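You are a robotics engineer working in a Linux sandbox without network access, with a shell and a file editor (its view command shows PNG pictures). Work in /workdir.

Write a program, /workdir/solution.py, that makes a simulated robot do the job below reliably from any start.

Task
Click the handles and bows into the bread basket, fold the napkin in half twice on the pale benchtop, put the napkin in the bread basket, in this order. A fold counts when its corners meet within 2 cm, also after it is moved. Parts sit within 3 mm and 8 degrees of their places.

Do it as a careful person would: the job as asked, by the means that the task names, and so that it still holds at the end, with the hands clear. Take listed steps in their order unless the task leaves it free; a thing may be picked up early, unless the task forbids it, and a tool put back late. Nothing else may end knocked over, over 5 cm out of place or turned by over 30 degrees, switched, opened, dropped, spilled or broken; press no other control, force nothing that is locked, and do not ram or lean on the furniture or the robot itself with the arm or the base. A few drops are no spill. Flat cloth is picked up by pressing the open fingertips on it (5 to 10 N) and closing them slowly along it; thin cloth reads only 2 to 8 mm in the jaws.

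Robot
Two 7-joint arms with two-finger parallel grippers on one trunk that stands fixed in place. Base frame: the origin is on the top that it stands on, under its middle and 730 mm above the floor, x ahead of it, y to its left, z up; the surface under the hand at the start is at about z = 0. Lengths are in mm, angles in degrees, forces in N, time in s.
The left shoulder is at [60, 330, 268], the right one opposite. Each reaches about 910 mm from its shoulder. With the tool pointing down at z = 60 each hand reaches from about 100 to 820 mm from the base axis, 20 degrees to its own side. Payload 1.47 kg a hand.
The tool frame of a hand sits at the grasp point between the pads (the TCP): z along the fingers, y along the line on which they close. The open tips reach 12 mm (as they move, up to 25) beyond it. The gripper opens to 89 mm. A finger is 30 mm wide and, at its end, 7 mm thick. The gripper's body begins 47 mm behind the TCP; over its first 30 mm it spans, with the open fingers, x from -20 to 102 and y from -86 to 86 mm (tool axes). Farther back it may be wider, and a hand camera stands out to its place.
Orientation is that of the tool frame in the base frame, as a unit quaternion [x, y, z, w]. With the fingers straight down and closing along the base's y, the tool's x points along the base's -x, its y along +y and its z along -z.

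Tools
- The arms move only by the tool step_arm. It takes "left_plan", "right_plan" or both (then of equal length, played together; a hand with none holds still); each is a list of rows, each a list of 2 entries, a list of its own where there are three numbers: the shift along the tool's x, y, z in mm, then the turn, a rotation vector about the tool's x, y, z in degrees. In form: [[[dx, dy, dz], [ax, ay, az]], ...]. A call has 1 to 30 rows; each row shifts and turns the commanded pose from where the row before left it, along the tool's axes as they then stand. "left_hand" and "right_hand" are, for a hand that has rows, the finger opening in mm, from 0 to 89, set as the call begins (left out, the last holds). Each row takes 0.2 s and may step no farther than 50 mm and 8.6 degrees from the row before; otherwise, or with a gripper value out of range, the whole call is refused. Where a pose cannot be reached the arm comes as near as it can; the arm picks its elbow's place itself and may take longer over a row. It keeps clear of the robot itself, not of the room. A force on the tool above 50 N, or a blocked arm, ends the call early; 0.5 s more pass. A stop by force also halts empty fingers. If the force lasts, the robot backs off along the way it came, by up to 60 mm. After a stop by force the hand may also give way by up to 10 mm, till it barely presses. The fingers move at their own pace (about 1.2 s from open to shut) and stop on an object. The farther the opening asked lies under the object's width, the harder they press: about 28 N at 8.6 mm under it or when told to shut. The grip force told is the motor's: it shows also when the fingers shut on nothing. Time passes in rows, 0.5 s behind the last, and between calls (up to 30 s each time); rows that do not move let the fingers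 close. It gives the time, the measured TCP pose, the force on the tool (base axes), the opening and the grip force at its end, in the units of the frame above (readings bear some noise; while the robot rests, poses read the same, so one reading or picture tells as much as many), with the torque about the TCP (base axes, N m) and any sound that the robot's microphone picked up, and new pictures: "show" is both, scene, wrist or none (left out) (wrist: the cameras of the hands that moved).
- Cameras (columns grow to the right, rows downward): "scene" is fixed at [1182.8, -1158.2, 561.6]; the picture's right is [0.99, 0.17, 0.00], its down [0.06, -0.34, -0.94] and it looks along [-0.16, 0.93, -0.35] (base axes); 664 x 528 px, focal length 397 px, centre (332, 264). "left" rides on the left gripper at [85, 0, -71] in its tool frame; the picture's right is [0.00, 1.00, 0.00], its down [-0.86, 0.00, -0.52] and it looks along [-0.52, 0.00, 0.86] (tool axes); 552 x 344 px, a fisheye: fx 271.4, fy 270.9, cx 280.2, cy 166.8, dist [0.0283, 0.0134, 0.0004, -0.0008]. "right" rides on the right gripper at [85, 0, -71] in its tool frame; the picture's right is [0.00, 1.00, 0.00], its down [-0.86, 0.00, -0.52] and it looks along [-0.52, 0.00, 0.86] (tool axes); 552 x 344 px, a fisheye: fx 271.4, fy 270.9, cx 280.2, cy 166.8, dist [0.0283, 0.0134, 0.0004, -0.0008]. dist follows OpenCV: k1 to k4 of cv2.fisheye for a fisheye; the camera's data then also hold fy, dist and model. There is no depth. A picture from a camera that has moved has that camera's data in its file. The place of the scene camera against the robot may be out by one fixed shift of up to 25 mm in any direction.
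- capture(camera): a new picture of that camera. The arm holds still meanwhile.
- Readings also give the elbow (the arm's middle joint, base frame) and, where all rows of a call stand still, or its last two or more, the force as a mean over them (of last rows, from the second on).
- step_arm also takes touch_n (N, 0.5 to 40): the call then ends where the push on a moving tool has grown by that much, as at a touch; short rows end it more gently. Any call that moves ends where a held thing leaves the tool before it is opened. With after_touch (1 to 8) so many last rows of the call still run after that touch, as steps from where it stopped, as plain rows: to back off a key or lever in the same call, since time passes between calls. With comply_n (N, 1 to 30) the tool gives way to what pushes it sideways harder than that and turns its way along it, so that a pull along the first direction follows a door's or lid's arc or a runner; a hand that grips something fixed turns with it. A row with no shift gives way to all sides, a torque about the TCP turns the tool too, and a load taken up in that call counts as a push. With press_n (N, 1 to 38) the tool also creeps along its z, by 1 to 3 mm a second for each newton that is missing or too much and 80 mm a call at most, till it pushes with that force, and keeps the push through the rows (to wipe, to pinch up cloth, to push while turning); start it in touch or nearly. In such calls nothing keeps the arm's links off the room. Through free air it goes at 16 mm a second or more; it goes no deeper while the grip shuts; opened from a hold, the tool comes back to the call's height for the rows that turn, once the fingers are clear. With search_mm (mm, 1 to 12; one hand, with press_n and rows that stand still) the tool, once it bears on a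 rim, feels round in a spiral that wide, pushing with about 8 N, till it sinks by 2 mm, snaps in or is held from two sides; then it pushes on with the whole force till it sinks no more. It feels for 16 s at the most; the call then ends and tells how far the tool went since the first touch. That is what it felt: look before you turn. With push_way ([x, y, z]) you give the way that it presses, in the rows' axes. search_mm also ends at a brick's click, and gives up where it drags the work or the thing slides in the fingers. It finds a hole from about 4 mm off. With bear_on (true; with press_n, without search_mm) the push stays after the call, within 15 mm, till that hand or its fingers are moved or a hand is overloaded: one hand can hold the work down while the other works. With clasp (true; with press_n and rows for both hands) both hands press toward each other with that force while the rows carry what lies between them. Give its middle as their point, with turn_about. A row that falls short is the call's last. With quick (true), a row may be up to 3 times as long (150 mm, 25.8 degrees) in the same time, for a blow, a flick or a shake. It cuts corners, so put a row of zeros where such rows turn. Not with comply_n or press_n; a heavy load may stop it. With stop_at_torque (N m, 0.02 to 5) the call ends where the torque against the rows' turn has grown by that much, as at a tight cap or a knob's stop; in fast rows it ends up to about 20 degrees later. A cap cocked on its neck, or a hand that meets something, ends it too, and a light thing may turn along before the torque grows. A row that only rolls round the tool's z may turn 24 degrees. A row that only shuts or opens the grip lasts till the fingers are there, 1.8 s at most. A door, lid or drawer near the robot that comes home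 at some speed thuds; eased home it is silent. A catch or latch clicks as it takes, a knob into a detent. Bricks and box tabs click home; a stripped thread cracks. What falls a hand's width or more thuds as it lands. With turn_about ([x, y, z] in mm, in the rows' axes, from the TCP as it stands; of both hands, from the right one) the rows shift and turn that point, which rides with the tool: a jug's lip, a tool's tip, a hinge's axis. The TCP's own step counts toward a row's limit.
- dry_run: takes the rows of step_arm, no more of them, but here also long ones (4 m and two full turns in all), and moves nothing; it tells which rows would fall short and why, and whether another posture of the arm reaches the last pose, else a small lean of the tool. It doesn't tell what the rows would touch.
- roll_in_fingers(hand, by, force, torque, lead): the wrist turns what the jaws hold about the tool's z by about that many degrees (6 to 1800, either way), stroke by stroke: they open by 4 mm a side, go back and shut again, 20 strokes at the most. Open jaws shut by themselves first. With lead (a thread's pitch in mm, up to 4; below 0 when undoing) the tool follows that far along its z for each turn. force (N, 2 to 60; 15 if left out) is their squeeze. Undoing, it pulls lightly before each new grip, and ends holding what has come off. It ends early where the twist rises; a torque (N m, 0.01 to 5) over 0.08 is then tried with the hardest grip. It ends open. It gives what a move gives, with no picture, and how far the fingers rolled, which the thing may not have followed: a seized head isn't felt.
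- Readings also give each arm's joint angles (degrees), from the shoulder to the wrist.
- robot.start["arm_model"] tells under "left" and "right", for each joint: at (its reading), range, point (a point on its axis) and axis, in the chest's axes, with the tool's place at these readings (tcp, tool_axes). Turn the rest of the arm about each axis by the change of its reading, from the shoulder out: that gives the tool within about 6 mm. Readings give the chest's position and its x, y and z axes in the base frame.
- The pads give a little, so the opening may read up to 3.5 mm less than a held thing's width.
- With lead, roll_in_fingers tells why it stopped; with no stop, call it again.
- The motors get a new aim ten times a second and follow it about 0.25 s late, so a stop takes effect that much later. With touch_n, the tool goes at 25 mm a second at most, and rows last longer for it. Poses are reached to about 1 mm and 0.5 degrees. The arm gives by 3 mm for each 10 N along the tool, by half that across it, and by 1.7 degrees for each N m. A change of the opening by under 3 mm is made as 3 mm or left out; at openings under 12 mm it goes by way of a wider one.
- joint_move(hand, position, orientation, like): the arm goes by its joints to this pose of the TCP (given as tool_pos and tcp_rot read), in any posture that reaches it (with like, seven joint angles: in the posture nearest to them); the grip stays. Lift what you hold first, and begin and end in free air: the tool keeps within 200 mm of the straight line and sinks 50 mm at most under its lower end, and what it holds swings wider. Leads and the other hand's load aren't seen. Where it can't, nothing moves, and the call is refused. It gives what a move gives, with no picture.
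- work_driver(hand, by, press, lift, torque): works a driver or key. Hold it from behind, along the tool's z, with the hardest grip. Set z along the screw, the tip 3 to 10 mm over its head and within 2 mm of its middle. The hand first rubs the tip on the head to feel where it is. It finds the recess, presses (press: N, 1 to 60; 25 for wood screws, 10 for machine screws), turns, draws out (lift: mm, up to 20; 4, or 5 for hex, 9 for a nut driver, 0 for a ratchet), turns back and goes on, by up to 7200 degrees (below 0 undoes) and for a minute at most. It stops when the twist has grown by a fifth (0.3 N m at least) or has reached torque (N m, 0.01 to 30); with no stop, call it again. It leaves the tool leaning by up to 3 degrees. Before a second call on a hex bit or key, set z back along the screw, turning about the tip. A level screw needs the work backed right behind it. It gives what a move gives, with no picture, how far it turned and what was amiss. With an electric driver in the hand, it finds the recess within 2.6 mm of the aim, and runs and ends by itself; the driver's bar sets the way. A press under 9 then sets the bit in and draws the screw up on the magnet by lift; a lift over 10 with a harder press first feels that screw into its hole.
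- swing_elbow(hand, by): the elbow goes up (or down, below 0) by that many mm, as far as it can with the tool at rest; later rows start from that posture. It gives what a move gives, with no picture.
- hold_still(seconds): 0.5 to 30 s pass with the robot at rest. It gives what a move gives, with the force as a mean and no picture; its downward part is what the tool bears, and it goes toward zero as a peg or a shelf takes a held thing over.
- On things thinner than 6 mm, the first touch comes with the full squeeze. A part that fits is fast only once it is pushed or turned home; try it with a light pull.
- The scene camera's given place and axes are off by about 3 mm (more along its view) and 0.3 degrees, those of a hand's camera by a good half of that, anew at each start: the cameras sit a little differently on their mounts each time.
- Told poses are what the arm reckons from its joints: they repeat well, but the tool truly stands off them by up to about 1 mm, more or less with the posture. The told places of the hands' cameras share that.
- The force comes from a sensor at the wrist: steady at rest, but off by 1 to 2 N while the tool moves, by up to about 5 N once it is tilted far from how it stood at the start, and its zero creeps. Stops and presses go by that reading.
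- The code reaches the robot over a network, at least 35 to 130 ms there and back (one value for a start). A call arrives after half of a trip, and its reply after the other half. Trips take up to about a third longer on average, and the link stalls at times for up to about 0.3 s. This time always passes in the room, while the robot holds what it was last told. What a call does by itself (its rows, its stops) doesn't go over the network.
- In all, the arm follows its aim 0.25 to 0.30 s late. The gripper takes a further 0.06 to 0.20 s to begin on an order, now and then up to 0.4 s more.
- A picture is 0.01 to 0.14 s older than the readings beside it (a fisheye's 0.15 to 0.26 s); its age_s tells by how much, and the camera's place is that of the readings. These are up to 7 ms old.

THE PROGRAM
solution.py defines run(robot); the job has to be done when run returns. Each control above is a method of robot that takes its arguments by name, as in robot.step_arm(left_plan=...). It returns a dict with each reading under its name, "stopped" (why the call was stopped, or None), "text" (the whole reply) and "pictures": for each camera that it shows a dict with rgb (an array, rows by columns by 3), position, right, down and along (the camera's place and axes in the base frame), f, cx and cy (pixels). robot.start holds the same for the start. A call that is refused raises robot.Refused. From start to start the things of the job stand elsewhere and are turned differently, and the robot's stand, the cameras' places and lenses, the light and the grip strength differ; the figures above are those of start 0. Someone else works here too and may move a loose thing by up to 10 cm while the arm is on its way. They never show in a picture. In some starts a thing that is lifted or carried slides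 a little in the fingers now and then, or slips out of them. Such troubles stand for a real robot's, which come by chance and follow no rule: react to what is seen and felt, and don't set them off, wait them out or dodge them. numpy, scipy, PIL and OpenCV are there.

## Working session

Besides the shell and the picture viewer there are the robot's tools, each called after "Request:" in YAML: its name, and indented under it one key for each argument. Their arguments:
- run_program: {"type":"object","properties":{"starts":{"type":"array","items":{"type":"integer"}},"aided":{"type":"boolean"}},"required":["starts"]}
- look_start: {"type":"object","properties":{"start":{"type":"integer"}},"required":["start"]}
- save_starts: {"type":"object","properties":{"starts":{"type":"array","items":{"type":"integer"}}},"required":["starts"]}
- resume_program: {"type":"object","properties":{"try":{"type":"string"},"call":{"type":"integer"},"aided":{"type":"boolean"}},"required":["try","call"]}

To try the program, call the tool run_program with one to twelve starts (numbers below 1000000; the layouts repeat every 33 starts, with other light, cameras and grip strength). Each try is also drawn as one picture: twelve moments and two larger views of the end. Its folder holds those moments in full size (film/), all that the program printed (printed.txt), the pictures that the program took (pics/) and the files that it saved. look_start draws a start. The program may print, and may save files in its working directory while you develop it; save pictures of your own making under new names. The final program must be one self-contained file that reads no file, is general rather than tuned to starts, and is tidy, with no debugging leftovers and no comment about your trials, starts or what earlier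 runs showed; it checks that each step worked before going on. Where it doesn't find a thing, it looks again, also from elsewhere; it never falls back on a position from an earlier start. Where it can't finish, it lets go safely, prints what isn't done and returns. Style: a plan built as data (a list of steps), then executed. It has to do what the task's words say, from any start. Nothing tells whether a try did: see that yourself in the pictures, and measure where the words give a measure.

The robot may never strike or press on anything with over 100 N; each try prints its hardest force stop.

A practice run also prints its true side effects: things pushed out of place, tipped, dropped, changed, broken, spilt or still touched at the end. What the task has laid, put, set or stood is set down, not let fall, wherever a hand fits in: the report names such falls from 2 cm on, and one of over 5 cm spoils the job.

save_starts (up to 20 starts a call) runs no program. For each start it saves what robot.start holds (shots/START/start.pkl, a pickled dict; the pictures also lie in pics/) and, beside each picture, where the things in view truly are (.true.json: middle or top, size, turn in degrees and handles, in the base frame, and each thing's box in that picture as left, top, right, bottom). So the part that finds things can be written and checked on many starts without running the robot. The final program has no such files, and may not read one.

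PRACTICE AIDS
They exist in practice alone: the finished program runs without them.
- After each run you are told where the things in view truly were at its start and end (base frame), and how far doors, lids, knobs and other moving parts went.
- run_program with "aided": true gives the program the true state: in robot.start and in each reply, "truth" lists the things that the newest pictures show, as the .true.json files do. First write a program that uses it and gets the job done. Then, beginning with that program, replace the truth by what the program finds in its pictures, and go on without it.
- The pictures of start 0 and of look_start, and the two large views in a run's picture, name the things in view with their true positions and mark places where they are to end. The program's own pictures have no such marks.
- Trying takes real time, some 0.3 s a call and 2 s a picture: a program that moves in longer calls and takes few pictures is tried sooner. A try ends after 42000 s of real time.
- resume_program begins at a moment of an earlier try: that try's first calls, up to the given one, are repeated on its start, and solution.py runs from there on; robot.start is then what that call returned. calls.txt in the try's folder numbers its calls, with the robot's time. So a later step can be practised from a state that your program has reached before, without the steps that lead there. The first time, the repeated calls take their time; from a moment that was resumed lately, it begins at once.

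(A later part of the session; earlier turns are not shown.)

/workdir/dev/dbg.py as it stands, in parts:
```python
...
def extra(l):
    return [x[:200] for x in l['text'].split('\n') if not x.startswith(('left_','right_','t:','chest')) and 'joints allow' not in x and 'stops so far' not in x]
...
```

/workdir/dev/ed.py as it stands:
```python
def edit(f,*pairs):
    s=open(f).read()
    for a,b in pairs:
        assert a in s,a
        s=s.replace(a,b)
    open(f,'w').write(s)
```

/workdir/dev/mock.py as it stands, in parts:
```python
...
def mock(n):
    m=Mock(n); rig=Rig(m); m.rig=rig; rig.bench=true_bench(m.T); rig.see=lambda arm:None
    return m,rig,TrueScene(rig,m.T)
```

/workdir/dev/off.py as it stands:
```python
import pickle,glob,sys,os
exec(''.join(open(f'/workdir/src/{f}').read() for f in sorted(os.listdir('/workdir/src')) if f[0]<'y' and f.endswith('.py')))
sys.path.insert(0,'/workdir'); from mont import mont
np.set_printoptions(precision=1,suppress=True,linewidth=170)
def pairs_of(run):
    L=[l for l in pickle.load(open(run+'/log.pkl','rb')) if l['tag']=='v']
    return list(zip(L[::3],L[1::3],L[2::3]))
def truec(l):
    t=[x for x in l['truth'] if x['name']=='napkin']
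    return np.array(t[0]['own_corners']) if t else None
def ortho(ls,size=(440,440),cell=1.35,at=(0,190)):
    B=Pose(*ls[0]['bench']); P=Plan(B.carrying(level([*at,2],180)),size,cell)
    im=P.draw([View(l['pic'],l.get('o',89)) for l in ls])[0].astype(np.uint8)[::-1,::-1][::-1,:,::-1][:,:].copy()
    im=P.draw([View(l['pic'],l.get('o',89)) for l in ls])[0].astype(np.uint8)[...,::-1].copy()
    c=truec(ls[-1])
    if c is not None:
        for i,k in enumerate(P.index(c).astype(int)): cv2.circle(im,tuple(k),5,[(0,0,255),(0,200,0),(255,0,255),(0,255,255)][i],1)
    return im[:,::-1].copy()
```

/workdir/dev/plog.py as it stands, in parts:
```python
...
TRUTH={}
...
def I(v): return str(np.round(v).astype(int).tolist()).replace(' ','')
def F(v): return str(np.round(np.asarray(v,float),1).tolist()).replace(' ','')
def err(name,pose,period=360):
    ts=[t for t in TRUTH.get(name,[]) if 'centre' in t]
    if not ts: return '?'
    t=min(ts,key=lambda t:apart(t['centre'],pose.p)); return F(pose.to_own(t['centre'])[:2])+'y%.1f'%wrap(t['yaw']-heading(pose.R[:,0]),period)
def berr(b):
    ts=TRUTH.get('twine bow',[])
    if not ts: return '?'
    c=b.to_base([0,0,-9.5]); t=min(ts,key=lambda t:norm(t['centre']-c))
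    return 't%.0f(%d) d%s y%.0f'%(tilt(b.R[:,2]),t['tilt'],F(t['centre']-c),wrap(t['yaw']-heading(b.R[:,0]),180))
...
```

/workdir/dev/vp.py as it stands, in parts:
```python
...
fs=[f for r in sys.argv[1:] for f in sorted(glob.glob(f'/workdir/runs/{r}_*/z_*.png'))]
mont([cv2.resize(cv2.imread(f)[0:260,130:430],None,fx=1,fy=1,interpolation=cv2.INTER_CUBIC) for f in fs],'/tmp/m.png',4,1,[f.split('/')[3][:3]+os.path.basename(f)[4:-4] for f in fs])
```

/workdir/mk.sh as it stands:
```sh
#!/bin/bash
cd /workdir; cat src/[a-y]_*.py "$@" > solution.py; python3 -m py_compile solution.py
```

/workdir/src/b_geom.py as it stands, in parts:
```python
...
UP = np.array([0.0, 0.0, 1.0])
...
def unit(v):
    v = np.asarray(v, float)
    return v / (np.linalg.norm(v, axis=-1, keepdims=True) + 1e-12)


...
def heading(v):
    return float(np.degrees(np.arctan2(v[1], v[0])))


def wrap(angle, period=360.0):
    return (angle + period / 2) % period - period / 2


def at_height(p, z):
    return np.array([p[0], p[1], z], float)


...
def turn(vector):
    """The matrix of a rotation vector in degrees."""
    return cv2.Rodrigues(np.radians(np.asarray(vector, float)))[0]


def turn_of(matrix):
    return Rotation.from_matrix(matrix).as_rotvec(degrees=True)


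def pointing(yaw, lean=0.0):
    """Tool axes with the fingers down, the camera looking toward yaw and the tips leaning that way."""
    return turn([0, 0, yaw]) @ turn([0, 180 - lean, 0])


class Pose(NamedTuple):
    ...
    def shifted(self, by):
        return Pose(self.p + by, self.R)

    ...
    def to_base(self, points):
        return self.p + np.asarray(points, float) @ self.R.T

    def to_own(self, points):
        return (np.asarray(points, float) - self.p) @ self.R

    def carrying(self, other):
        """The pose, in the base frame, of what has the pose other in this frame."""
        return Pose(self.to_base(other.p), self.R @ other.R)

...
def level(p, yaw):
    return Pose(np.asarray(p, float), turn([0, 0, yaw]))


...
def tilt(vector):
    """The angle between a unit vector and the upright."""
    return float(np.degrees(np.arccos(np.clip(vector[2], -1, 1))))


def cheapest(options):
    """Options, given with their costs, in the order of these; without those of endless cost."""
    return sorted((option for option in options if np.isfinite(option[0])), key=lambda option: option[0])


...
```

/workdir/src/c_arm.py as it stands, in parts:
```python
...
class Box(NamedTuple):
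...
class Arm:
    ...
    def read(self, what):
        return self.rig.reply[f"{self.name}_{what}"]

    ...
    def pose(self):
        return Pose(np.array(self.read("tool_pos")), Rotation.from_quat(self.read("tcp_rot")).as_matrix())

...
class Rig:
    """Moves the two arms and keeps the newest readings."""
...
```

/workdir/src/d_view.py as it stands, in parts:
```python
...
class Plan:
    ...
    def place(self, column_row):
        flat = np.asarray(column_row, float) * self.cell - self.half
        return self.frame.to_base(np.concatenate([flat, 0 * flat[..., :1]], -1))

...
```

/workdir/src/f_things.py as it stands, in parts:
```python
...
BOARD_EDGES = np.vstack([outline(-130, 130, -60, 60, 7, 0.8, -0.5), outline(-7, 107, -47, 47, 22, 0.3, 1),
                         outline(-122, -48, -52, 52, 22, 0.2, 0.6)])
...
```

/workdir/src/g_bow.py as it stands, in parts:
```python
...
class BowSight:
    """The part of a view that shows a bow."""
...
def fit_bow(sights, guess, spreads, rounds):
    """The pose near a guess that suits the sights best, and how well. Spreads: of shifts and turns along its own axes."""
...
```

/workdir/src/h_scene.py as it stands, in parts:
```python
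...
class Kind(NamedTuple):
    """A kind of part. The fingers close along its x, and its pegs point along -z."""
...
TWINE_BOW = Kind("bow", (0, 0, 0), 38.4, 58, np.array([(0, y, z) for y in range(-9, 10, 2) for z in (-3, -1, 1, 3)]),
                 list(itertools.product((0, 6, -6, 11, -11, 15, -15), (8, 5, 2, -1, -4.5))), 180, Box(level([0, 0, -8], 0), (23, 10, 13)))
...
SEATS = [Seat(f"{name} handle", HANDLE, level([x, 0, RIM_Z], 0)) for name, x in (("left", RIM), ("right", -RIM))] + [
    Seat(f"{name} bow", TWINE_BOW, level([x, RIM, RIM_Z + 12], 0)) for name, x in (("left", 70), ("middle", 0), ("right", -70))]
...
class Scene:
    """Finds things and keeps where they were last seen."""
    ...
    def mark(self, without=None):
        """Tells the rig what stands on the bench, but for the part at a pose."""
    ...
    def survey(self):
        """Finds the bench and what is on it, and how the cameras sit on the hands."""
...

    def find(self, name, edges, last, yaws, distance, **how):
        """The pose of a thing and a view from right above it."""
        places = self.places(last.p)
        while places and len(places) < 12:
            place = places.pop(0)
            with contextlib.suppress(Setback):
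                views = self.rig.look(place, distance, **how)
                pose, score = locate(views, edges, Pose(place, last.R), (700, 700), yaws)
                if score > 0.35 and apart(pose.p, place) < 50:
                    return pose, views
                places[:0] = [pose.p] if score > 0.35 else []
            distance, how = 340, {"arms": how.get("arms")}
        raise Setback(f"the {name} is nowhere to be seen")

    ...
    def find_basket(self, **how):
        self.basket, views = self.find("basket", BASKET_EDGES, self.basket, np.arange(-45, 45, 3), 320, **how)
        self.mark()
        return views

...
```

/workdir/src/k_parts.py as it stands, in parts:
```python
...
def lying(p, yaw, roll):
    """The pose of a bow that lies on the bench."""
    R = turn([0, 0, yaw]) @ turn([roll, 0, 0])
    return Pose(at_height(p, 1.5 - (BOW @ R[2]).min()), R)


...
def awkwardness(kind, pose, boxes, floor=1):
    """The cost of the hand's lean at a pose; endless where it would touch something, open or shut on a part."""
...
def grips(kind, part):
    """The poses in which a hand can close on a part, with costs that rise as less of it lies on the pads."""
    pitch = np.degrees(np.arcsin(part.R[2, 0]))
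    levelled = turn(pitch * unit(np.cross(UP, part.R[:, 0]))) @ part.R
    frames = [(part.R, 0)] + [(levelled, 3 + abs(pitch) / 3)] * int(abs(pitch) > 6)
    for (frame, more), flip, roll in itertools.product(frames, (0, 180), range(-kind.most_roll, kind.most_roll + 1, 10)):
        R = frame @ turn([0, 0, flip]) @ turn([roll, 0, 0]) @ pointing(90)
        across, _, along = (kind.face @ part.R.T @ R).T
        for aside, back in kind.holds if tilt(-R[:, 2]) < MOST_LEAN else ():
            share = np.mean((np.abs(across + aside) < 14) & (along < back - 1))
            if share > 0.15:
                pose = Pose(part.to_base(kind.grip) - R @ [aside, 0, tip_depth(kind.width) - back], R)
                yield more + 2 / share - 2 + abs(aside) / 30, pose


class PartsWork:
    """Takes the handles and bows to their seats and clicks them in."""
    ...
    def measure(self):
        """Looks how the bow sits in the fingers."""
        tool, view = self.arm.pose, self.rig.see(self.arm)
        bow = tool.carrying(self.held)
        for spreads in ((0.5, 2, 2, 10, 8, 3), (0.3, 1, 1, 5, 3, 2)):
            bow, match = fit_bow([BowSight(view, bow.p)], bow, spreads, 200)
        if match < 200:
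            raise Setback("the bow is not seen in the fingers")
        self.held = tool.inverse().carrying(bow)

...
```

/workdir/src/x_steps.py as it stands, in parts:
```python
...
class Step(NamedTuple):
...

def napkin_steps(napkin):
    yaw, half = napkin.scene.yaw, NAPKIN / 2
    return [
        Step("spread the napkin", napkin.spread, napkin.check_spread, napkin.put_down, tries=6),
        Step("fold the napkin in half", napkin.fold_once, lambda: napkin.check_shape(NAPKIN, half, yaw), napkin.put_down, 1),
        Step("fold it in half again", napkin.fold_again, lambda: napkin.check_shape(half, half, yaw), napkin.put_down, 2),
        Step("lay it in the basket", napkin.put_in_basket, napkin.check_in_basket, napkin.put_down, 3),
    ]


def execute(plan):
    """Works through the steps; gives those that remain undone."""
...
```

```bash
cd /workdir && wc -l src/*.py && (python3 /tmp/a.py $(seq 1 16) > /tmp/o1 2>&1 & python3 /tmp/a.py $(seq 17 32) > /tmp/o2 2>&1; wait); cat /tmp/o1 /tmp/o2 | sed 's/ r(-50,40;-6,2)/ R/g' | cut -c1-230
```

```text
   14 src/a_head.py
  108 src/b_geom.py
  347 src/c_arm.py
   98 src/d_view.py
  129 src/e_napsee.py
   86 src/f_things.py
   97 src/g_bow.py
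  157 src/h_scene.py
  258 src/k_parts.py
  369 src/m_napkin.py
   42 src/x_steps.py
 1705 total
1: | t90 r(-60,30;0,5)c6 | t91 r(-9,-10;-11,8)c10>t90@[-40,80] Rc6 | t180 r(10,-58;0,-1)c20>t112@[-40,80] Rc6 4s
2: | t0 r(0,0;0,8)c0 | t91 r(-51,40;-6,2)c6 | t90 r(-40,50;-11,2)c8 3s
3: | t52 r(-32,20;-11,5)c5 | t90 Rc6 | t180 l(-60,30;-11,-1)c21>t90@[40,120] Rc7 2s
4: | t90 r(-50,40;-15,-1)c11 | t103 l(25,-10;-0,-1)c13>t90@[80,80] Rc6 | t90 r(30,30;0,-1)c13>t90@[80,80] Rc7 4s
5: | t0 r(0,0;0,8)c1 | t96 r(-17,-20;-15,5)c14>t90@[40,80] Rc6 | t180 r(-60,30;-11,-1)c25>t90@[40,80] l(-50,40;-6,2)c7 3s
6: | t90 r(-40,50;-11,2)c9 | t90 r(20,-4;15,5)c14>t66@[-400,360] r(-36,30;-6,5)c4 | t54 FAIL 3s
7: | t90 r(-40,50;-11,2)c7 | t90 r(20,-4;11,-1)c12>t66@[-440,360] r(-36,30;-6,5)c3 | t53 r(14,-29;-11,2)c25>t66@[-320,360] r(-56,10;-6,5)c6 4s
8: | t0 r(0,0;0,8)c0 | t180 r(10,-58;0,-1)c20>t112@[80,80] Rc7 | t180 r(10,-58;-0,-1)c22>t112@[80,80] Rc7 3s
9: | t50 r(23,-30;6,2)c5 | t91 r(-41,50;-11,2)c8 | t90 r(-60,30;-6,2)c9 2s
10: | t1 r(-1,0;0,8)c1 | t180 r(10,-58;-6,-1)c23>t112@[80,80] Rc7 | t180 FAIL 2s
11: | t90 Rc9 | t180 r(10,-58;0,-1)c21>t112@[-80,80] Rc6 | t180 r(-60,30;-11,-1)c24>t90@[-80,80] Rc6 3s
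12: | t90 Rc6 | t91 r(1,0;0,8)c9>t90@[40,80] Rc6 | t180 r(10,-58;0,-1)c21>t112@[40,80] Rc7 3s
13: | t0 r(0,0;0,8)c1 | t99 r(-49,50;6,2)c9 | t99 r(-15,-10;-11,8)c10>t90@[-80,80] Rc6 4s
14: | t90 l(-40,50;-11,2)c7 | t50 r(-41,10;-15,5)c9 | t180 r(-60,30;-11,-1)c23>t90@[-520,80] Rc6 4s
15: | t90 r(-40,50;-15,-1)c12 | t55 r(-28,30;-11,5)c5 | t180 r(-60,30;-11,-1)c21>t90@[-440,360] Rc6 2s
16: | t90 r(-40,50;-11,2)c8 | t180 r(10,-58;-6,-1)c20>t112@[-40,80] Rc6 | t180 r(10,-58;-6,-1)c22>t112@[-40,80] Rc6 3s
17: | t0 l(0,0;0,8)c2 | t90 l(-40,50;6,5)c7 | t90 l(-40,50;-11,2)c8 3s
18: | t90 r(30,6;15,8)c13>t66@[-520,80] r(-36,30;-6,5)c4 | t90 r(30,6;15,5)c13>t66@[-520,80] r(-36,30;-6,5)c4 | t90 l(-40,-40;-6,-1)c18>t90@[-40,80] Rc7 4s
19: | t90 l(-50,40;-15,2)c9 | t105 l(-56,50;-11,2)c10 | t98 l(26,0;6,-1)c12>t90@[-440,360] l(-50,40;-6,2)c7 3s
20: | t0 r(10,10;0,8)c1 | t49 r(20,50;6,5)c6 | t98 r(-49,50;-11,2)c8 4s
21: | t0 r(0,0;0,8)c0 | t90 FAIL | t90 FAIL 2s
22: | t56 l(-28,40;-11,-1)c7 | t91 l(-41,50;-11,2)c8 | t90 l(30,-60;11,-1)c12 3s
23: | t90 Rc6 | t90 r(10,-14;0,-5)c17>t66@[-40,80] r(-36,30;-6,5)c4 | t180 r(10,-58;-0,-1)c20>t112@[80,80] Rc7 3s
24: | t1 r(1,0;0,8)c0 | t54 r(-24,30;-15,2)c6 | t90 r(10,-14;11,5)c10>t66@[-400,360] r(-36,30;-6,5)c4 3s
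25: | t55 r(-36,20;-11,5)c5 | t90 r(-50,40;-15,2)c9 | t90 l(-30,-30;-11,-1)c14>t90@[-80,80] Rc7 3s
26: | t90 r(10,-14;6,-1)c12>t66@[-40,80] r(-36,30;-6,5)c4 | t180 r(10,-58;-0,-1)c20>t112@[-40,80] Rc6 | t90 FAIL 3s
27: | t0 r(0,0;0,8)c0 | t0 r(0,0;0,8)c1 | t56 r(-29,30;-11,5)c4 3s
28: | t52 r(-23,30;-6,5)c5 | t90 Rc7 | t90 r(-40,50;-11,2)c8 3s
29: | t90 l(-40,50;-11,2)c8 | t90 l(-50,40;-6,2)c8 | t76 l(40,-40;11,2)c10 3s
30: | t90 r(-50,40;0,2)c7 | t180 r(10,-58;0,-1)c20>t112@[-520,200] Rc7 | t90 r(10,34;0,-5)c21>t66@[-520,200] r(-56,10;-6,5)c5 4s
31: | t0 r(0,0;0,8)c1 | t90 r(0,24;-6,-5)c17>t66@[40,80] r(-56,10;-6,5)c5 | t180 r(10,-58;-6,-1)c20>t112@[40,80] Rc7 3s
32: | t90 l(-50,40;-15,2)c9 | t91 l(-1,24;-0,8)c10>t66@[-40,80] r(-46,20;-6,5)c4 | t97 r(-49,50;-11,-1)c10 4s
```

```bash
cd /workdir && cat > /tmp/c.py <<'E'
exec(open('/workdir/dev/mock.py').read())
TB=pickle.load(open('/workdir/dev/truebows.pkl','rb'))
for n,i in ((6,2),(10,1),(26,0),(26,1),(7,2),(30,0),(31,0),(23,0)):
    m,rig,ts=mock(n); sc=Scene(rig); sc.board,sc.basket=ts.board,ts.basket; sc.racked=[]; sc.filled=SEATS[:2]; b=Pose(*TB[n][i]); sc.bows=[]; sc.mark()
    print(n,'t%.0f'%tilt(b.R[:,2]),'ends',ts.board.to_own(b.to_base([[21,0,0],[-21,0,0],[0,0,-23]])).round().astype(int).tolist(),end=' ')
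    def best(kind,pose,boxes): 
        o=cheapest((c+awkwardness(kind,g,boxes),g) for c,g in grips(kind,pose)); return '%.1f'%o[0][0] if o else '-'
    print('base',best(TWINE_BOW,b,rig.boxes),'o50',best(TWINE_BOW._replace(opening=50),b,rig.boxes),end=' ')
    print('yaw',[best(TWINE_BOW,Pose(b.p,turn([0,0,a])@b.R),rig.boxes) for a in (-25,-15,15,25)],end=' ')
    K=Kind('bow',(0,0,-13),10,28,np.array([(0,y,z) for y in(-2,0,2) for z in range(-8,8,2)]),TWINE_BOW.holds,180,None)
    print('peg',best(K,b,rig.boxes+[Box(b,(23,10.7,4))]))
E
python3 /tmp/c.py
```

```text
6 t54 ends [[131, -5, 18], [162, 23, 11], [157, -6, 1]] base 0.5 o50 0.5 yaw ['0.5', '0.5', '0.5', '0.5'] peg 16.9
10 t180 ends [[6, 92, 4], [41, 69, 4], [24, 80, 27]] base 10.2 o50 5.2 yaw ['-', '-', '3.1', '1.7'] peg 0.5
26 t90 ends [[160, 11, 16], [118, 11, 16], [139, 34, 16]] base - o50 - yaw ['7.6', '-', '-', '7.6'] peg 1.0
26 t90 ends [[-30, -38, 19], [-33, 4, 19], [-8, -15, 19]] base 1.7 o50 1.7 yaw ['3.5', '2.3', '3.5', '4.1'] peg -
7 t53 ends [[0, -67, 26], [36, -69, 5], [9, -84, 2]] base 13.3 o50 4.8 yaw ['9.1', '9.1', '13.7', '14.2'] peg -
30 t90 ends [[65, 51, 19], [25, 64, 19], [52, 80, 19]] base 3.7 o50 3.7 yaw ['-', '7.4', '1.1', '1.4'] peg 1.0
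31 t90 ends [[-43, -28, 19], [-17, 5, 19], [-11, -26, 19]] base 7.6 o50 8.2 yaw ['-', '-', '4.0', '2.2'] peg -
23 t90 ends [[0, -62, 19], [-40, -52, 19], [-14, -35, 19]] base 7.2 o50 7.2 yaw ['3.9', '7.2', '3.3', '3.5'] peg -
```

```bash
cd /workdir && python3 - <<'E'
exec(open('dev/ed.py').read())
edit('src/k_parts.py',
("""    pitch = np.degrees(np.arcsin(part.R[2, 0]))
    levelled = turn(pitch * unit(np.cross(UP, part.R[:, 0]))) @ part.R
    frames = [(part.R, 0)] + [(levelled, 3 + abs(pitch) / 3)] * int(abs(pitch) > 6)
""","""    frames = [(part.R, 0)]
    if kind is TWINE_BOW:      # which may also be taken askew
        askew = [(at_height(part.R[:, 0], 0), 3)] + [(turn([0, 0, yaw]) @ part.R[:, 0], 5) for yaw in (20, -20)]
        frames += [(bending(part.R[:, 0], line) @ part.R, more) for line, more in askew if unit(line) @ part.R[:, 0] < 0.99]
"""),
("""        bow = tool.carrying(self.held)
        for spreads in ((0.5, 2, 2, 10, 8, 3), (0.3, 1, 1, 5, 3, 2)):
            bow, match = fit_bow([BowSight(view, bow.p)], bow, spreads, 200)
""","""        line = self.held.R[:, 0]
        squared = Pose(self.held.p * [1, 0, 1], bending(line, line * [0, 1, 0]) @ self.held.R)
        sights = [BowSight(view, tool.to_base(squared.p))]
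        fits = [fit_bow(sights, tool.carrying(Pose(squared.p, R)), (0.5, 2, 2, 10, 6, 4), 200) for R in (self.held.R, squared.R)]
        bow, match = fit_bow(sights, max(fits, key=lambda fit: fit[1])[0], (0.3, 1, 1, 5, 3, 2), 200)
"""))
edit('src/b_geom.py',
("def pointing(","""def bending(one, other):
    \"\"\"The least turn that takes one direction to another.\"\"\"
    return Rotation.align_vectors([other], [one])[0].as_matrix()


def pointing("""))
edit('src/x_steps.py',
("def napkin_steps(","""def parts_steps(parts):
    return [Step(f"click in the {seat.name}", functools.partial(parts.click_in, seat),
                 functools.partial(parts.check_clicked, seat), parts.back_off) for seat in SEATS]


def napkin_steps("""))
E
cat > dev/p2.py <<'E'
def lam(P): return tilt(-P.R[:,2])*np.sign(-P.R[2,0])
def after(cls,name,fn):
    old=getattr(cls,name)
    def new(self,*a,**k):
        TAG[0]=name; r=old(self,*a,**k); fn(self,r,*a,**k); return r
    setattr(cls,name,new)
def T(W): return '%.0f'%W.rig.reply['t']
after(PartsWork,'take',lambda W,r,kind,arm,grip,part:print(' ',T(W),'take',arm.name[0],'l%.0f'%lam(grip),'hold',I([W.held.p[0],24-W.held.p[2]]),'o',arm.opening,berr(part) if kind is TWINE_BOW else ''))
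_m=PartsWork.measure
def measure(W):
    h=W.held; TAG[0]='measure'; _m(W); print('   measure',F(W.held.p-h.p),I(turn_of(h.R.T@W.held.R)),berr(W.arm.pose.carrying(W.held)),'o',W.arm.opening)
PartsWork.measure=measure
after(PartsWork,'approach',lambda W,r,arm,pose,back,**k:print('    approach l%.0f short %.1f'%(lam(pose),r),'F',I(arm.force)) if abs(r)>1.5 or 'beyond' in k else None)
after(PartsWork,'stage',lambda W,r,seat:print('   stage t%.0f'%tilt(r[0].R[:,2]),I(W.rig.bench.to_own(r[0].p)[:2])))
after(PartsWork,'insert',lambda W,r,seat:print('   in',T(W),'dz %.1f'%(W.arm.pose.carrying(W.held).p[2]-seat.place.p[2]),'basket',err('bread basket',W.scene.basket),[x[-60:] for x in extra(W.rig.reply)]))
after(PartsWork,'press',lambda W,r,arm:print('   pressed',T(W),W.rig.snapped,'dz %.1f'%(arm.pose.carrying(W.held).p[2]-W.scene.filled[-1].place.p[2]),'o',arm.opening))
def report(sc):
    TAG[0]='end'; sc.find_basket(); b=[t for t in TRUTH['bread basket'] if 'centre' in t][0]; K=level(at_height(b['centre'],0),b['yaw'])
    print('END',T(sc),'basket',I(sc.rig.bench.to_own(K.p)[:2]),round(wrap(b['yaw']-sc.yaw)),[I(K.to_own(t['centre']))+'y%dt%d'%(wrap(t['yaw']-b['yaw'],180),t['tilt']) for t in sc.rig.truth if t['name'] in('rope handle','twine bow')])
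@logged
def run(robot):
    rig=Rig(robot); sc=Scene(rig); TAG[0]='survey'; sc.survey()
    left=execute(parts_steps(PartsWork(sc))); report(sc)
E
python3 /tmp/a.py 10 26 | cut -c1-250; ./mk.sh dev/dbg.py dev/plog.py dev/p2.py
```

```text
10: | t1 r(-1,0;0,8)c1 | t180 r(10,-58;-6,-1)c23>t112@[80,80] r(-50,40;-6,2)c7 | t180 r(-60,20;-11,-1)c32>t112@[-320,360] r(-50,40;-6,2)c7 7s
26: | t90 r(10,-14;6,-1)c12>t66@[-40,80] r(-36,30;-6,5)c4 | t180 r(10,-58;-0,-1)c20>t112@[-40,80] r(-50,40;-6,2)c6 | t90 FAIL 8s
```

Request:
run_program:
  starts: [99,103,117,119]
  aided: true

```text
start 99: the program ran to its end; ended at 90 s after 48 calls; force stops 0; side effects: bb handle1 is still touched; picture: runs/084_start99/film.png
truly, at the start (base frame, mm): rope handle middle [727.0, -399.0, 44.0], turned 127.0 degrees; rope handle middle [697.0, -359.0, 44.0], turned 127.0 degrees; twine bow middle [600.0, -175.0, 10.0], turned -1.0 degrees; twine bow middle [540.0, -291.0, 14.0], turned -55.0 degrees; twine bow middle [633.0, -356.0, 19.0], turned -54.0 degrees; napkin middle [361.0, -149.0, 13.0], its own corners [[512.0, -134.0, 2.0], [431.0, -145.0, 1.0], [192.0, -148.0, 1.0], [344.0, -217.0, 1.0]], 29% lying open; pale benchtop top [276.0, -247.0, 0.0], turned 135.0 degrees; bread basket top [187.0, 103.0, 5.0], turned 135.0 degrees; bread basket middle [187.0, 103.0, 23.0], turned 135.0 degrees; wound flower pot middle [283.0, -657.0, 38.0], turned 135.0 degrees; handle board middle [661.0, -311.0, 11.0], turned 127.0 degrees
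truly, at the end (base frame, mm): rope handle middle [727.0, -399.0, 44.0], turned 127.0 degrees; rope handle middle [697.0, -359.0, 154.0], turned 127.0 degrees; twine bow middle [600.0, -175.0, 10.0], turned -1.0 degrees; twine bow middle [540.0, -291.0, 14.0], turned -55.0 degrees; twine bow middle [633.0, -356.0, 19.0], turned -54.0 degrees; napkin middle [361.0, -149.0, 13.0], its own corners [[512.0, -134.0, 2.0], [431.0, -145.0, 1.0], [192.0, -148.0, 1.0], [344.0, -217.0, 1.0]], 29% lying open; pale benchtop top [276.0, -247.0, 0.0], turned 135.0 degrees; bread basket top [187.0, 103.0, 5.0], turned 135.0 degrees; handle board middle [661.0, -311.0, 11.0], turned 127.0 degrees

start 103: the program ran to its end; ended at 95 s after 50 calls; force stops 0; side effects: bb handle1 is still touched; picture: runs/084_start103/film.png
truly, at the start (base frame, mm): rope handle middle [411.0, -567.0, 44.0], turned 91.0 degrees; rope handle middle [409.0, -517.0, 44.0], turned 91.0 degrees; twine bow middle [339.0, -362.0, 17.0], turned -45.0 degrees; twine bow middle [473.0, -417.0, 19.0], turned -103.0 degrees; twine bow middle [445.0, -322.0, 19.0], turned -47.0 degrees; napkin middle [241.0, -151.0, 15.0], its own corners [[370.0, -219.0, 1.0], [311.0, -204.0, 1.0], [131.0, -47.0, 1.0], [212.0, -187.0, 7.0]], 24% lying open; pale benchtop top [170.0, -120.0, 0.0], turned 90.0 degrees; bread basket top [355.0, 190.0, 5.0], turned 90.0 degrees; bread basket middle [355.0, 190.0, 23.0], turned 90.0 degrees
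truly, at the end (base frame, mm): rope handle middle [411.0, -567.0, 44.0], turned 91.0 degrees; rope handle middle [409.0, -517.0, 153.0], turned 91.0 degrees; twine bow middle [339.0, -362.0, 17.0], turned -45.0 degrees; twine bow middle [473.0, -417.0, 19.0], turned -103.0 degrees; twine bow middle [445.0, -322.0, 19.0], turned -47.0 degrees; napkin middle [241.0, -151.0, 15.0], its own corners [[370.0, -219.0, 1.0], [311.0, -204.0, 1.0], [131.0, -47.0, 1.0], [212.0, -187.0, 7.0]], 24% lying open; pale benchtop top [170.0, -120.0, 0.0], turned 90.0 degrees; bread basket top [355.0, 190.0, 5.0], turned 90.0 degrees; handle board middle [408.0, -457.0, 11.0], turned 91.0 degrees

start 117: the program ran to its end; ended at 99 s after 50 calls; force stops 0; side effects: bb handle1 is still touched; picture: runs/084_start117/film.png
truly, at the start (base frame, mm): rope handle middle [329.0, -607.0, 44.0], turned 88.0 degrees; rope handle middle [331.0, -557.0, 44.0], turned 88.0 degrees; twine bow middle [379.0, -370.0, 19.0], turned 17.0 degrees; twine bow middle [310.0, -363.0, 19.0], turned 42.0 degrees; napkin middle [131.0, -168.0, 16.0], its own corners [[253.0, -235.0, 1.0], [198.0, -221.0, 1.0], [-18.0, -93.0, 1.0], [117.0, -207.0, 9.0]], 26% lying open; pale benchtop top [120.0, -170.0, 0.0], turned 90.0 degrees; bread basket top [305.0, 140.0, 5.0], turned 90.0 degrees; lantern foot middle [-165.0, -615.0, 83.0], turned 90.0 degrees; bread basket middle [305.0, 140.0, 23.0], turned 90.0 degrees; dyed twine ball middle [-225.0, -735.0, 34.0], turned -50.0 degrees; wound flower pot middle [-165.0, -465.0, 38.0], turned 90.0 degrees; handle board middle [333.0, -497.0, 11.0], turned 88.0 degrees
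truly, at the end (base frame, mm): rope handle middle [329.0, -607.0, 44.0], turned 88.0 degrees; rope handle middle [331.0, -557.0, 153.0], turned 88.0 degrees; twine bow middle [326.0, -526.0, 19.0], turned 7.0 degrees; twine bow middle [379.0, -370.0, 19.0], turned 17.0 degrees; twine bow middle [310.0, -363.0, 19.0], turned 42.0 degrees; napkin middle [131.0, -168.0, 16.0], its own corners [[253.0, -235.0, 1.0], [198.0, -221.0, 1.0], [-18.0, -93.0, 1.0], [117.0, -207.0, 9.0]], 26% lying open; pale benchtop top [120.0, -170.0, 0.0], turned 90.0 degrees; bread basket top [305.0, 140.0, 5.0], turned 90.0 degrees; handle board middle [333.0, -497.0, 11.0], turned 88.0 degrees

start 119: the program ran to its end; ended at 101 s after 51 calls; force stops 0; side effects: bb handle1 is still touched; picture: runs/084_start119/film.png
truly, at the start (base frame, mm): rope handle middle [370.0, -499.0, 44.0], turned 86.0 degrees; rope handle middle [374.0, -449.0, 44.0], turned 86.0 degrees; twine bow middle [415.0, -258.0, 16.0], turned -160.0 degrees; twine bow middle [417.0, -341.0, 25.0], turned 86.0 degrees; twine bow middle [346.0, -246.0, 10.0], turned -64.0 degrees; napkin middle [241.0, -78.0, 14.0], its own corners [[370.0, -173.0, 1.0], [303.0, -131.0, 1.0], [110.0, 34.0, 1.0], [184.0, -138.0, 1.0]], 29% lying open; pale benchtop top [120.0, -70.0, 0.0], turned 90.0 degrees; bread basket top [305.0, 240.0, 5.0], turned 90.0 degrees; handle board middle [378.0, -389.0, 11.0], turned 86.0 degrees; bread basket middle [305.0, 240.0, 23.0], turned 90.0 degrees
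truly, at the end (base frame, mm): rope handle middle [370.0, -499.0, 44.0], turned 86.0 degrees; rope handle middle [374.0, -448.0, 153.0], turned 86.0 degrees; twine bow middle [415.0, -258.0, 16.0], turned -160.0 degrees; twine bow middle [417.0, -341.0, 25.0], turned 86.0 degrees; twine bow middle [346.0, -246.0, 10.0], turned -64.0 degrees; napkin middle [241.0, -78.0, 14.0], its own corners [[370.0, -173.0, 1.0], [303.0, -131.0, 1.0], [110.0, 34.0, 1.0], [184.0, -138.0, 1.0]], 29% lying open; pale benchtop top [120.0, -70.0, 0.0], turned 90.0 degrees; bread basket top [305.0, 240.0, 5.0], turned 90.0 degrees; handle board middle [378.0, -389.0, 11.0], turned 86.0 degrees
```

```bash
cd /workdir && cat runs/084_start99/log.txt | cut -c1-300
```

```text
  90 take r l10 hold [8,-35] o 8.7 
EXC TypeError("Scene.find() got multiple values for argument 'yaws'") [('run', 1839), ('execute', 1704), ('click_in', 1288), ('new', 1821), ('insert', 1227), ('find_basket', 1017)]
cpu 8
```

```bash
cd /workdir && python3 - <<'E'
exec(open('dev/ed.py').read())
edit('src/h_scene.py',("def find(self, name, edges, last, yaws, distance, **how):","def find(self, name, edges, last, turns, distance, **how):"),("(700, 700), yaws)","(700, 700), turns)"))
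E
cat > dev/mockparts.py <<'E'
exec(open('/workdir/dev/mock.py').read())
import sys
TB=pickle.load(open('/workdir/dev/truebows.pkl','rb'))
for n in map(int,sys.argv[1:]):
    m,rig,ts=mock(n); sc=Scene(rig); sc.board,sc.basket=ts.board,ts.basket; c=rig.bench.to_own(ts.napkin_at); sc.heap=Box(rig.bench.carrying(level([c[0],c[1],0],0)),(60,150,40)); sc.mark()
    world=[Pose(*b) for b in TB[n]]; W=PartsWork(sc)
    locate=lambda views,edges,*a:(ts.board if edges is BOARD_EDGES else ts.basket,0.7)
    bows_in=lambda views:list(world)
    W.measure=lambda:None
    def take(kind,arm,grip,part):
        m.grip=kind.width; PartsWork.take(W,kind,arm,grip,part); world[:]=[b for b in world if b is not part]
    def release():
        b=W.arm.pose.carrying(W.held)
        if b.p[2]<30: world.append(lying(b.p,heading(b.R[:,0]),90) if tilt(b.R[:,2])>100 else b.shifted(4*UP))
        rig.snapped=True; PartsWork.release(W)
    W.take=take; W.release=release; t0=time.time()
    left=execute(parts_steps(W)); print(n,'left',len(left),'t %.0f'%m.s['t'],'calls',m.calls,'cpu %.0f'%(time.time()-t0))
E
python3 dev/mockparts.py 0 4 18 20 2>&1 | grep -v '^done' | tail -20
```

```text
0 left 0 t 264 calls 150 cpu 9
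4 left 0 t 307 calls 175 cpu 12
18 left 0 t 342 calls 196 cpu 14
20 left 0 t 243 calls 135 cpu 12
```

```bash
cd /workdir && ./mk.sh dev/dbg.py dev/plog.py dev/p2.py
```

```text
(no output)
```

Request:
run_program:
  starts: [99,103,117]
  aided: true

```text
start 99: the program ran to its end; ended at 315 s after 198 calls; force stops 0; side effects: bb bow2 is still touched; picture: runs/085_start99/film.png
truly, at the start (base frame, mm): rope handle middle [727.0, -399.0, 44.0], turned 127.0 degrees; rope handle middle [697.0, -359.0, 44.0], turned 127.0 degrees; twine bow middle [600.0, -175.0, 10.0], turned -1.0 degrees; twine bow middle [540.0, -291.0, 14.0], turned -55.0 degrees; twine bow middle [633.0, -356.0, 19.0], turned -54.0 degrees; napkin middle [361.0, -149.0, 13.0], its own corners [[512.0, -134.0, 2.0], [431.0, -145.0, 1.0], [192.0, -148.0, 1.0], [344.0, -217.0, 1.0]], 29% lying open; pale benchtop top [276.0, -247.0, 0.0], turned 135.0 degrees; bread basket top [187.0, 103.0, 5.0], turned 135.0 degrees; bread basket middle [187.0, 103.0, 23.0], turned 135.0 degrees; wound flower pot middle [283.0, -657.0, 38.0], turned 135.0 degrees; handle board middle [661.0, -311.0, 11.0], turned 127.0 degrees
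truly, at the end (base frame, mm): rope handle middle [517.0, -66.0, 72.0], turned 150.0 degrees; rope handle middle [314.0, 52.0, 68.0], turned -30.0 degrees; twine bow middle [297.0, -74.0, 50.0], turned -30.0 degrees; twine bow middle [540.0, -291.0, 14.0], turned -55.0 degrees; twine bow middle [417.0, -52.0, 197.0], turned 1.0 degrees; napkin middle [363.0, -153.0, 6.0], its own corners [[525.0, -139.0, 4.0], [445.0, -140.0, 1.0], [192.0, -149.0, 1.0], [343.0, -217.0, 1.0]], 31% lying open; pale benchtop top [276.0, -247.0, 0.0], turned 135.0 degrees; bread basket top [417.0, -8.0, 7.0], turned 150.0 degrees; bread basket middle [417.0, -7.0, 25.0], turned 150.0 degrees; handle board middle [661.0, -311.0, 11.0], turned 127.0 degrees

start 103: the program ran to its end; ended at 216 s after 161 calls; force stops 0; side effects: bb bow2 is still touched; picture: runs/085_start103/film.png
truly, at the start (base frame, mm): rope handle middle [411.0, -567.0, 44.0], turned 91.0 degrees; rope handle middle [409.0, -517.0, 44.0], turned 91.0 degrees; twine bow middle [339.0, -362.0, 17.0], turned -45.0 degrees; twine bow middle [473.0, -417.0, 19.0], turned -103.0 degrees; twine bow middle [445.0, -322.0, 19.0], turned -47.0 degrees; napkin middle [241.0, -151.0, 15.0], its own corners [[370.0, -219.0, 1.0], [311.0, -204.0, 1.0], [131.0, -47.0, 1.0], [212.0, -187.0, 7.0]], 24% lying open; pale benchtop top [170.0, -120.0, 0.0], turned 90.0 degrees; bread basket top [355.0, 190.0, 5.0], turned 90.0 degrees; bread basket middle [355.0, 190.0, 23.0], turned 90.0 degrees
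truly, at the end (base frame, mm): rope handle middle [354.0, 68.0, 68.0], turned 90.0 degrees; rope handle middle [353.0, 303.0, 68.0], turned 90.0 degrees; twine bow middle [337.0, -362.0, 17.0], turned -47.0 degrees; twine bow middle [472.0, -416.0, 19.0], turned -103.0 degrees; twine bow middle [445.0, -321.0, 168.0], turned -47.0 degrees; napkin middle [241.0, -151.0, 15.0], its own corners [[370.0, -219.0, 1.0], [311.0, -204.0, 1.0], [131.0, -47.0, 1.0], [212.0, -187.0, 7.0]], 24% lying open; pale benchtop top [170.0, -120.0, 0.0], turned 90.0 degrees; bread basket top [353.0, 186.0, 5.0], turned 90.0 degrees; handle board middle [406.0, -457.0, 11.0], turned 92.0 degrees

start 117: the program ran to its end; ended at 324 s after 184 calls; force stops 0; side effects: bb bow1 is still touched; picture: runs/085_start117/film.png
truly, at the start (base frame, mm): rope handle middle [329.0, -607.0, 44.0], turned 88.0 degrees; rope handle middle [331.0, -557.0, 44.0], turned 88.0 degrees; twine bow middle [379.0, -370.0, 19.0], turned 17.0 degrees; twine bow middle [310.0, -363.0, 19.0], turned 42.0 degrees; napkin middle [131.0, -168.0, 16.0], its own corners [[253.0, -235.0, 1.0], [198.0, -221.0, 1.0], [-18.0, -93.0, 1.0], [117.0, -207.0, 9.0]], 26% lying open; pale benchtop top [120.0, -170.0, 0.0], turned 90.0 degrees; bread basket top [305.0, 140.0, 5.0], turned 90.0 degrees; lantern foot middle [-165.0, -615.0, 83.0], turned 90.0 degrees; bread basket middle [305.0, 140.0, 23.0], turned 90.0 degrees; dyed twine ball middle [-225.0, -735.0, 34.0], turned -50.0 degrees; wound flower pot middle [-165.0, -465.0, 38.0], turned 90.0 degrees; handle board middle [333.0, -497.0, 11.0], turned 88.0 degrees
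truly, at the end (base frame, mm): rope handle middle [301.0, 18.0, 68.0], turned 92.0 degrees; rope handle middle [292.0, 253.0, 68.0], turned 92.0 degrees; twine bow middle [376.0, -370.0, 170.0], turned 16.0 degrees; twine bow middle [310.0, -363.0, 19.0], turned 42.0 degrees; napkin middle [131.0, -168.0, 16.0], its own corners [[253.0, -235.0, 1.0], [198.0, -221.0, 1.0], [-18.0, -93.0, 1.0], [117.0, -207.0, 9.0]], 26% lying open; pale benchtop top [120.0, -170.0, 0.0], turned 90.0 degrees; bread basket top [297.0, 136.0, 5.0], turned 92.0 degrees; handle board middle [333.0, -497.0, 11.0], turned 88.0 degrees
```

```bash
cd /workdir; for d in runs/085_*; do echo $d; cut -c1-260 $d/log.txt; done
```

```text
runs/085_start103
  89 take r l0 hold [0,-36] o 8.6 
    approach l0 short 10.5 F [0,0,1]
   !! step_arm 106.7 stopped in row 2 (right hand): it sank and bears again, or is held from two sides; the commanded pose is now the measured one
   in 107 dz 1.1 basket [-0.3,-0.2]y-0.0 ['the right tool went since the first touch: [-1.2, 1.2, -9.3]', 'd from two sides; the commanded pose is now the measured one']
   pressed 112 True dz -1.5 o 10.8
done: click in the left handle
  139 take r l0 hold [-1,-35] o 8.6 
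    approach l-1 short 9.6 F [0,0,0]
   !! step_arm 155.1 stopped in row 2 (right hand): it sank and bears again, or is held from two sides; the commanded pose is now the measured one
   in 155 dz -0.3 basket [0.2,0.3]y-0.3 ['he right tool went since the first touch: [-0.7, -1.8, -9.5]', 'heard: snap', 'd from two sides; the commanded pose is now the measured one']
   pressed 157 True dz -0.3 o 10.8
done: click in the right handle
  209 take r l-31 hold [-15,4] o 38.2 t91(90) d[1.5,0.7,3.3] y0
   measure [0.2,0.4,1.6] [4,-1,2] t87(89) d[1.2,0.7,4.7] y-1 o 38.2
   stage t66 [40,80]
setback (click in the left bow): the right arm can't get there
setback (click in the left bow): the right hand can't bring the left bow to its seat
setback (click in the left bow): the right hand can't bring the left bow to its seat
setback (click in the left bow): the right hand can't bring the left bow to its seat
EXC Setback('the basket is nowhere to be seen') [('run', 1839), ('report', 1834), ('find_basket', 1017), ('find', 1009)]
cpu 19
runs/085_start117
  99 take r l0 hold [2,-36] o 8.7 
    approach l1 short 1.3 F [0,0,1]
   in 113 dz 1.3 basket [0.2,-0.2]y0.2 ["ose now lies on the row's line, as far along as the tool got"]
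   pressed 118 True dz -1.3 o 10.8
done: click in the left handle
  144 take r l0 hold [0,-36] o 8.7 
    approach l0 short 10.7 F [0,-1,0]
   !! step_arm 160.1 stopped in row 2 (right hand): it sank and bears again, or is held from two sides; the commanded pose is now the measured one
   in 160 dz -0.1 basket [-0.1,-0.4]y0.1 ['e right tool went since the first touch: [-0.4, -0.3, -10.2]', 'heard: snap', 'd from two sides; the commanded pose is now the measured one']
   pressed 162 True dz -0.1 o 10.8
done: click in the right handle
    approach l41 short 3.3 F [0,1,1]
  205 take r l41 hold [15,-5] o 35.2 t91(90) d[-0.0,-0.3,-0.3] y1
   measure [-3.4,-1.6,4.6] [-8,30,-11] t84(90) d[4.3,-4.3,2.4] y-29 o 35.2
   stage t66 [-520,80]
    approach l34 short -0.3 F [-1,0,1]
  252 take r l-58 hold [-12,5] o 38.0 t88(90) d[-1.0,-1.5,2.2] y-1
   measure [-1.9,0.3,2.0] [-5,0,-1] t93(90) d[-0.6,-1.1,3.5] y0 o 38.0
   measure [-0.4,0.0,0.5] [1,0,0] t52(49) d[1.8,-0.5,4.4] y0 o 38.0
    approach l34 short 10.0 F [0,0,1]
   !! step_arm 277.4 stopped in row 2 (right hand): it sank and bears again, or is held from two sides; the commanded pose is now the measured one
   in 277 dz -1.3 basket [0.1,-0.1]y-0.3 ['he right tool went since the first touch: [7.9, -1.3, -11.8]', 'd from two sides; the commanded pose is now the measured one']
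   pressed 286 False dz -34.0 o 38.0
setback (click in the left bow): the left bow has not clicked
  324 take l l-29 hold [0,-1] o 38.4 t92(90) d[2.2,0.9,1.5] y-1
   measure [-0.4,0.3,0.1] [3,1,2] t95(90) d[0.9,0.1,1.1] y-3 o 38.4
EXC ValueError('min() iterable argument is empty') [('run', 1839), ('execute', 1704), ('click_in', 1287), ('fetch_bow', 1282), ('lay', 1214), ('new', 1821), ('stage', 1146)]
cpu 27
runs/085_start99
  91 take r l10 hold [9,-34] o 8.7 
    approach l10 short 10.9 F [0,0,0]
   !! step_arm 110.8 stopped in row 2 (right hand): it sank and bears again, or is held from two sides; the commanded pose is now the measured one
   in 111 dz 1.2 basket [0.4,0.8]y-0.0 ['the right tool went since the first touch: [2.1, -3.5, -9.7]', 'd from two sides; the commanded pose is now the measured one']
   pressed 116 True dz -0.4 o 10.9
done: click in the left handle
  142 take r l0 hold [0,-36] o 8.7 
    approach l0 short 11.7 F [0,0,0]
   !! step_arm 157.5 stopped in row 2 (right hand): it sank and bears again, or is held from two sides; the commanded pose is now the measured one
   in 158 dz 1.6 basket [-0.8,0.7]y0.5 ['he right tool went since the first touch: [-0.3, -1.5, -9.9]', 'd from two sides; the commanded pose is now the measured one']
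   pressed 163 True dz -0.1 o 10.9
done: click in the right handle
  206 take r l-36 hold [-11,1] o 38.1 t54(52) d[-1.7,0.4,-0.0] y1
   measure [-0.1,0.1,0.5] [1,2,-1] t54(52) d[-0.1,-0.1,-0.6] y-0 o 38.1
   measure [0.0,0.1,0.1] [0,1,0] t39(37) d[-1.1,-0.2,-0.2] y-0 o 38.1
    approach l21 short 8.0 F [1,0,-1]
   !! step_arm 221.9 stopped in row 2 (right hand): it sank and bears again, or is held from two sides; the commanded pose is now the measured one
setback (click in the left bow): the bow is not in the fingers
   !! joint_move 226.3 stopped (right hand): the held thing left the tool; the commanded pose is now the measured one
  253 take r l-49 hold [-1,1] o 38.1 t89(90) d[-0.8,-0.5,0.0] y-0
   measure [-1.4,-0.2,1.1] [-5,0,0] t95(90) d[0.1,1.3,0.0] y-0 o 38.1
   measure [-1.8,0.3,2.5] [0,1,0] t63(58) d[-0.2,0.2,3.8] y1 o 38.1
    approach l45 short 26.6 F [0,0,1]
setback (click in the left bow): the left bow does not go into its holes
   measure [-1.5,0.3,1.2] [4,0,1] t59(57) d[-0.2,1.4,5.4] y0 o 38.1
    approach l41 short 26.4 F [0,0,1]
setback (click in the left bow): the left bow does not go into its holes
   measure [-0.4,-0.2,1.1] [0,0,2] t59(57) d[0.7,1.6,6.3] y0 o 38.1
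    approach l41 short 25.7 F [0,0,1]
setback (click in the left bow): the left bow does not go into its holes
END 314 basket [72,131] 15 ['[-116,1,72]y0t1', '[119,0,68]y0t1', '[70,118,50]y0t1', '[-249,184,14]y-25t180', '[-22,39,197]y31t57']
cpu 25
```

```bash
cd /workdir && ls runs/085_start99; grep -n "search_mm" -B3 -A3 runs/085_start99/calls.txt | tail -8 | cut -c1-420; echo; grep -n "search_mm" -A4 runs/085_start117/calls.txt | tail -5 | cut -c1-420
```

```text
calls.txt
film
film.png
log.pkl
log.txt
out.pkl
pics
printed.txt
solution.py
```

```bash
cd /workdir && grep -n " 221\.\| 218\.\| 226\.\| 220\." runs/085_start99/calls.txt | cut -c1-300; head -3 runs/085_start99/calls.txt | cut -c1-300; ls runs/085_start99/film; cat > dev/pv.py <<'E'
# pv.py run tag[,tag] [crop] : montage of logged pictures
import sys,pickle,numpy as np,cv2
L=pickle.load(open(f'/workdir/runs/{sys.argv[1]}/log.pkl','rb')); tags=sys.argv[2].split(',')
S=[l for l in L if l['tag'] in tags]; 
if len(sys.argv)>4: S=[S[int(i)] for i in sys.argv[4].split(',')]
crop=len(sys.argv)>3 and sys.argv[3]=='c'; ims=[]
for l in S:
    im=l['pic']['rgb'][:,:,::-1].copy()
    if crop: im=cv2.resize(im[130:300,170:390],None,fx=2,fy=2,interpolation=cv2.INTER_CUBIC)
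    cv2.putText(im,'%s %.0f'%(l['tag'],l['t']),(3,14),0,0.5,(255,255,0),1); ims.append(im)
c=3; ims+=[0*ims[0]]*(-len(ims)%c)
cv2.imwrite('/tmp/m.png',np.vstack([np.hstack(ims[i:i+c]) for i in range(0,len(ims),c)])); print(len(S))
E
python3 dev/pv.py 085_start99 measure c
```

```text
127:127 221.9 s step_arm
129:129 226.3 s joint_move
1 7.5 s joint_move
2 10.5 s joint_move
3 12.1 s step_arm
00_0s.png
01_21s.png
02_41s.png
03_66s.png
04_87s.png
05_111s.png
06_133s.png
07_158s.png
08_186s.png
09_236s.png
10_280s.png
11_315s.png
6
```

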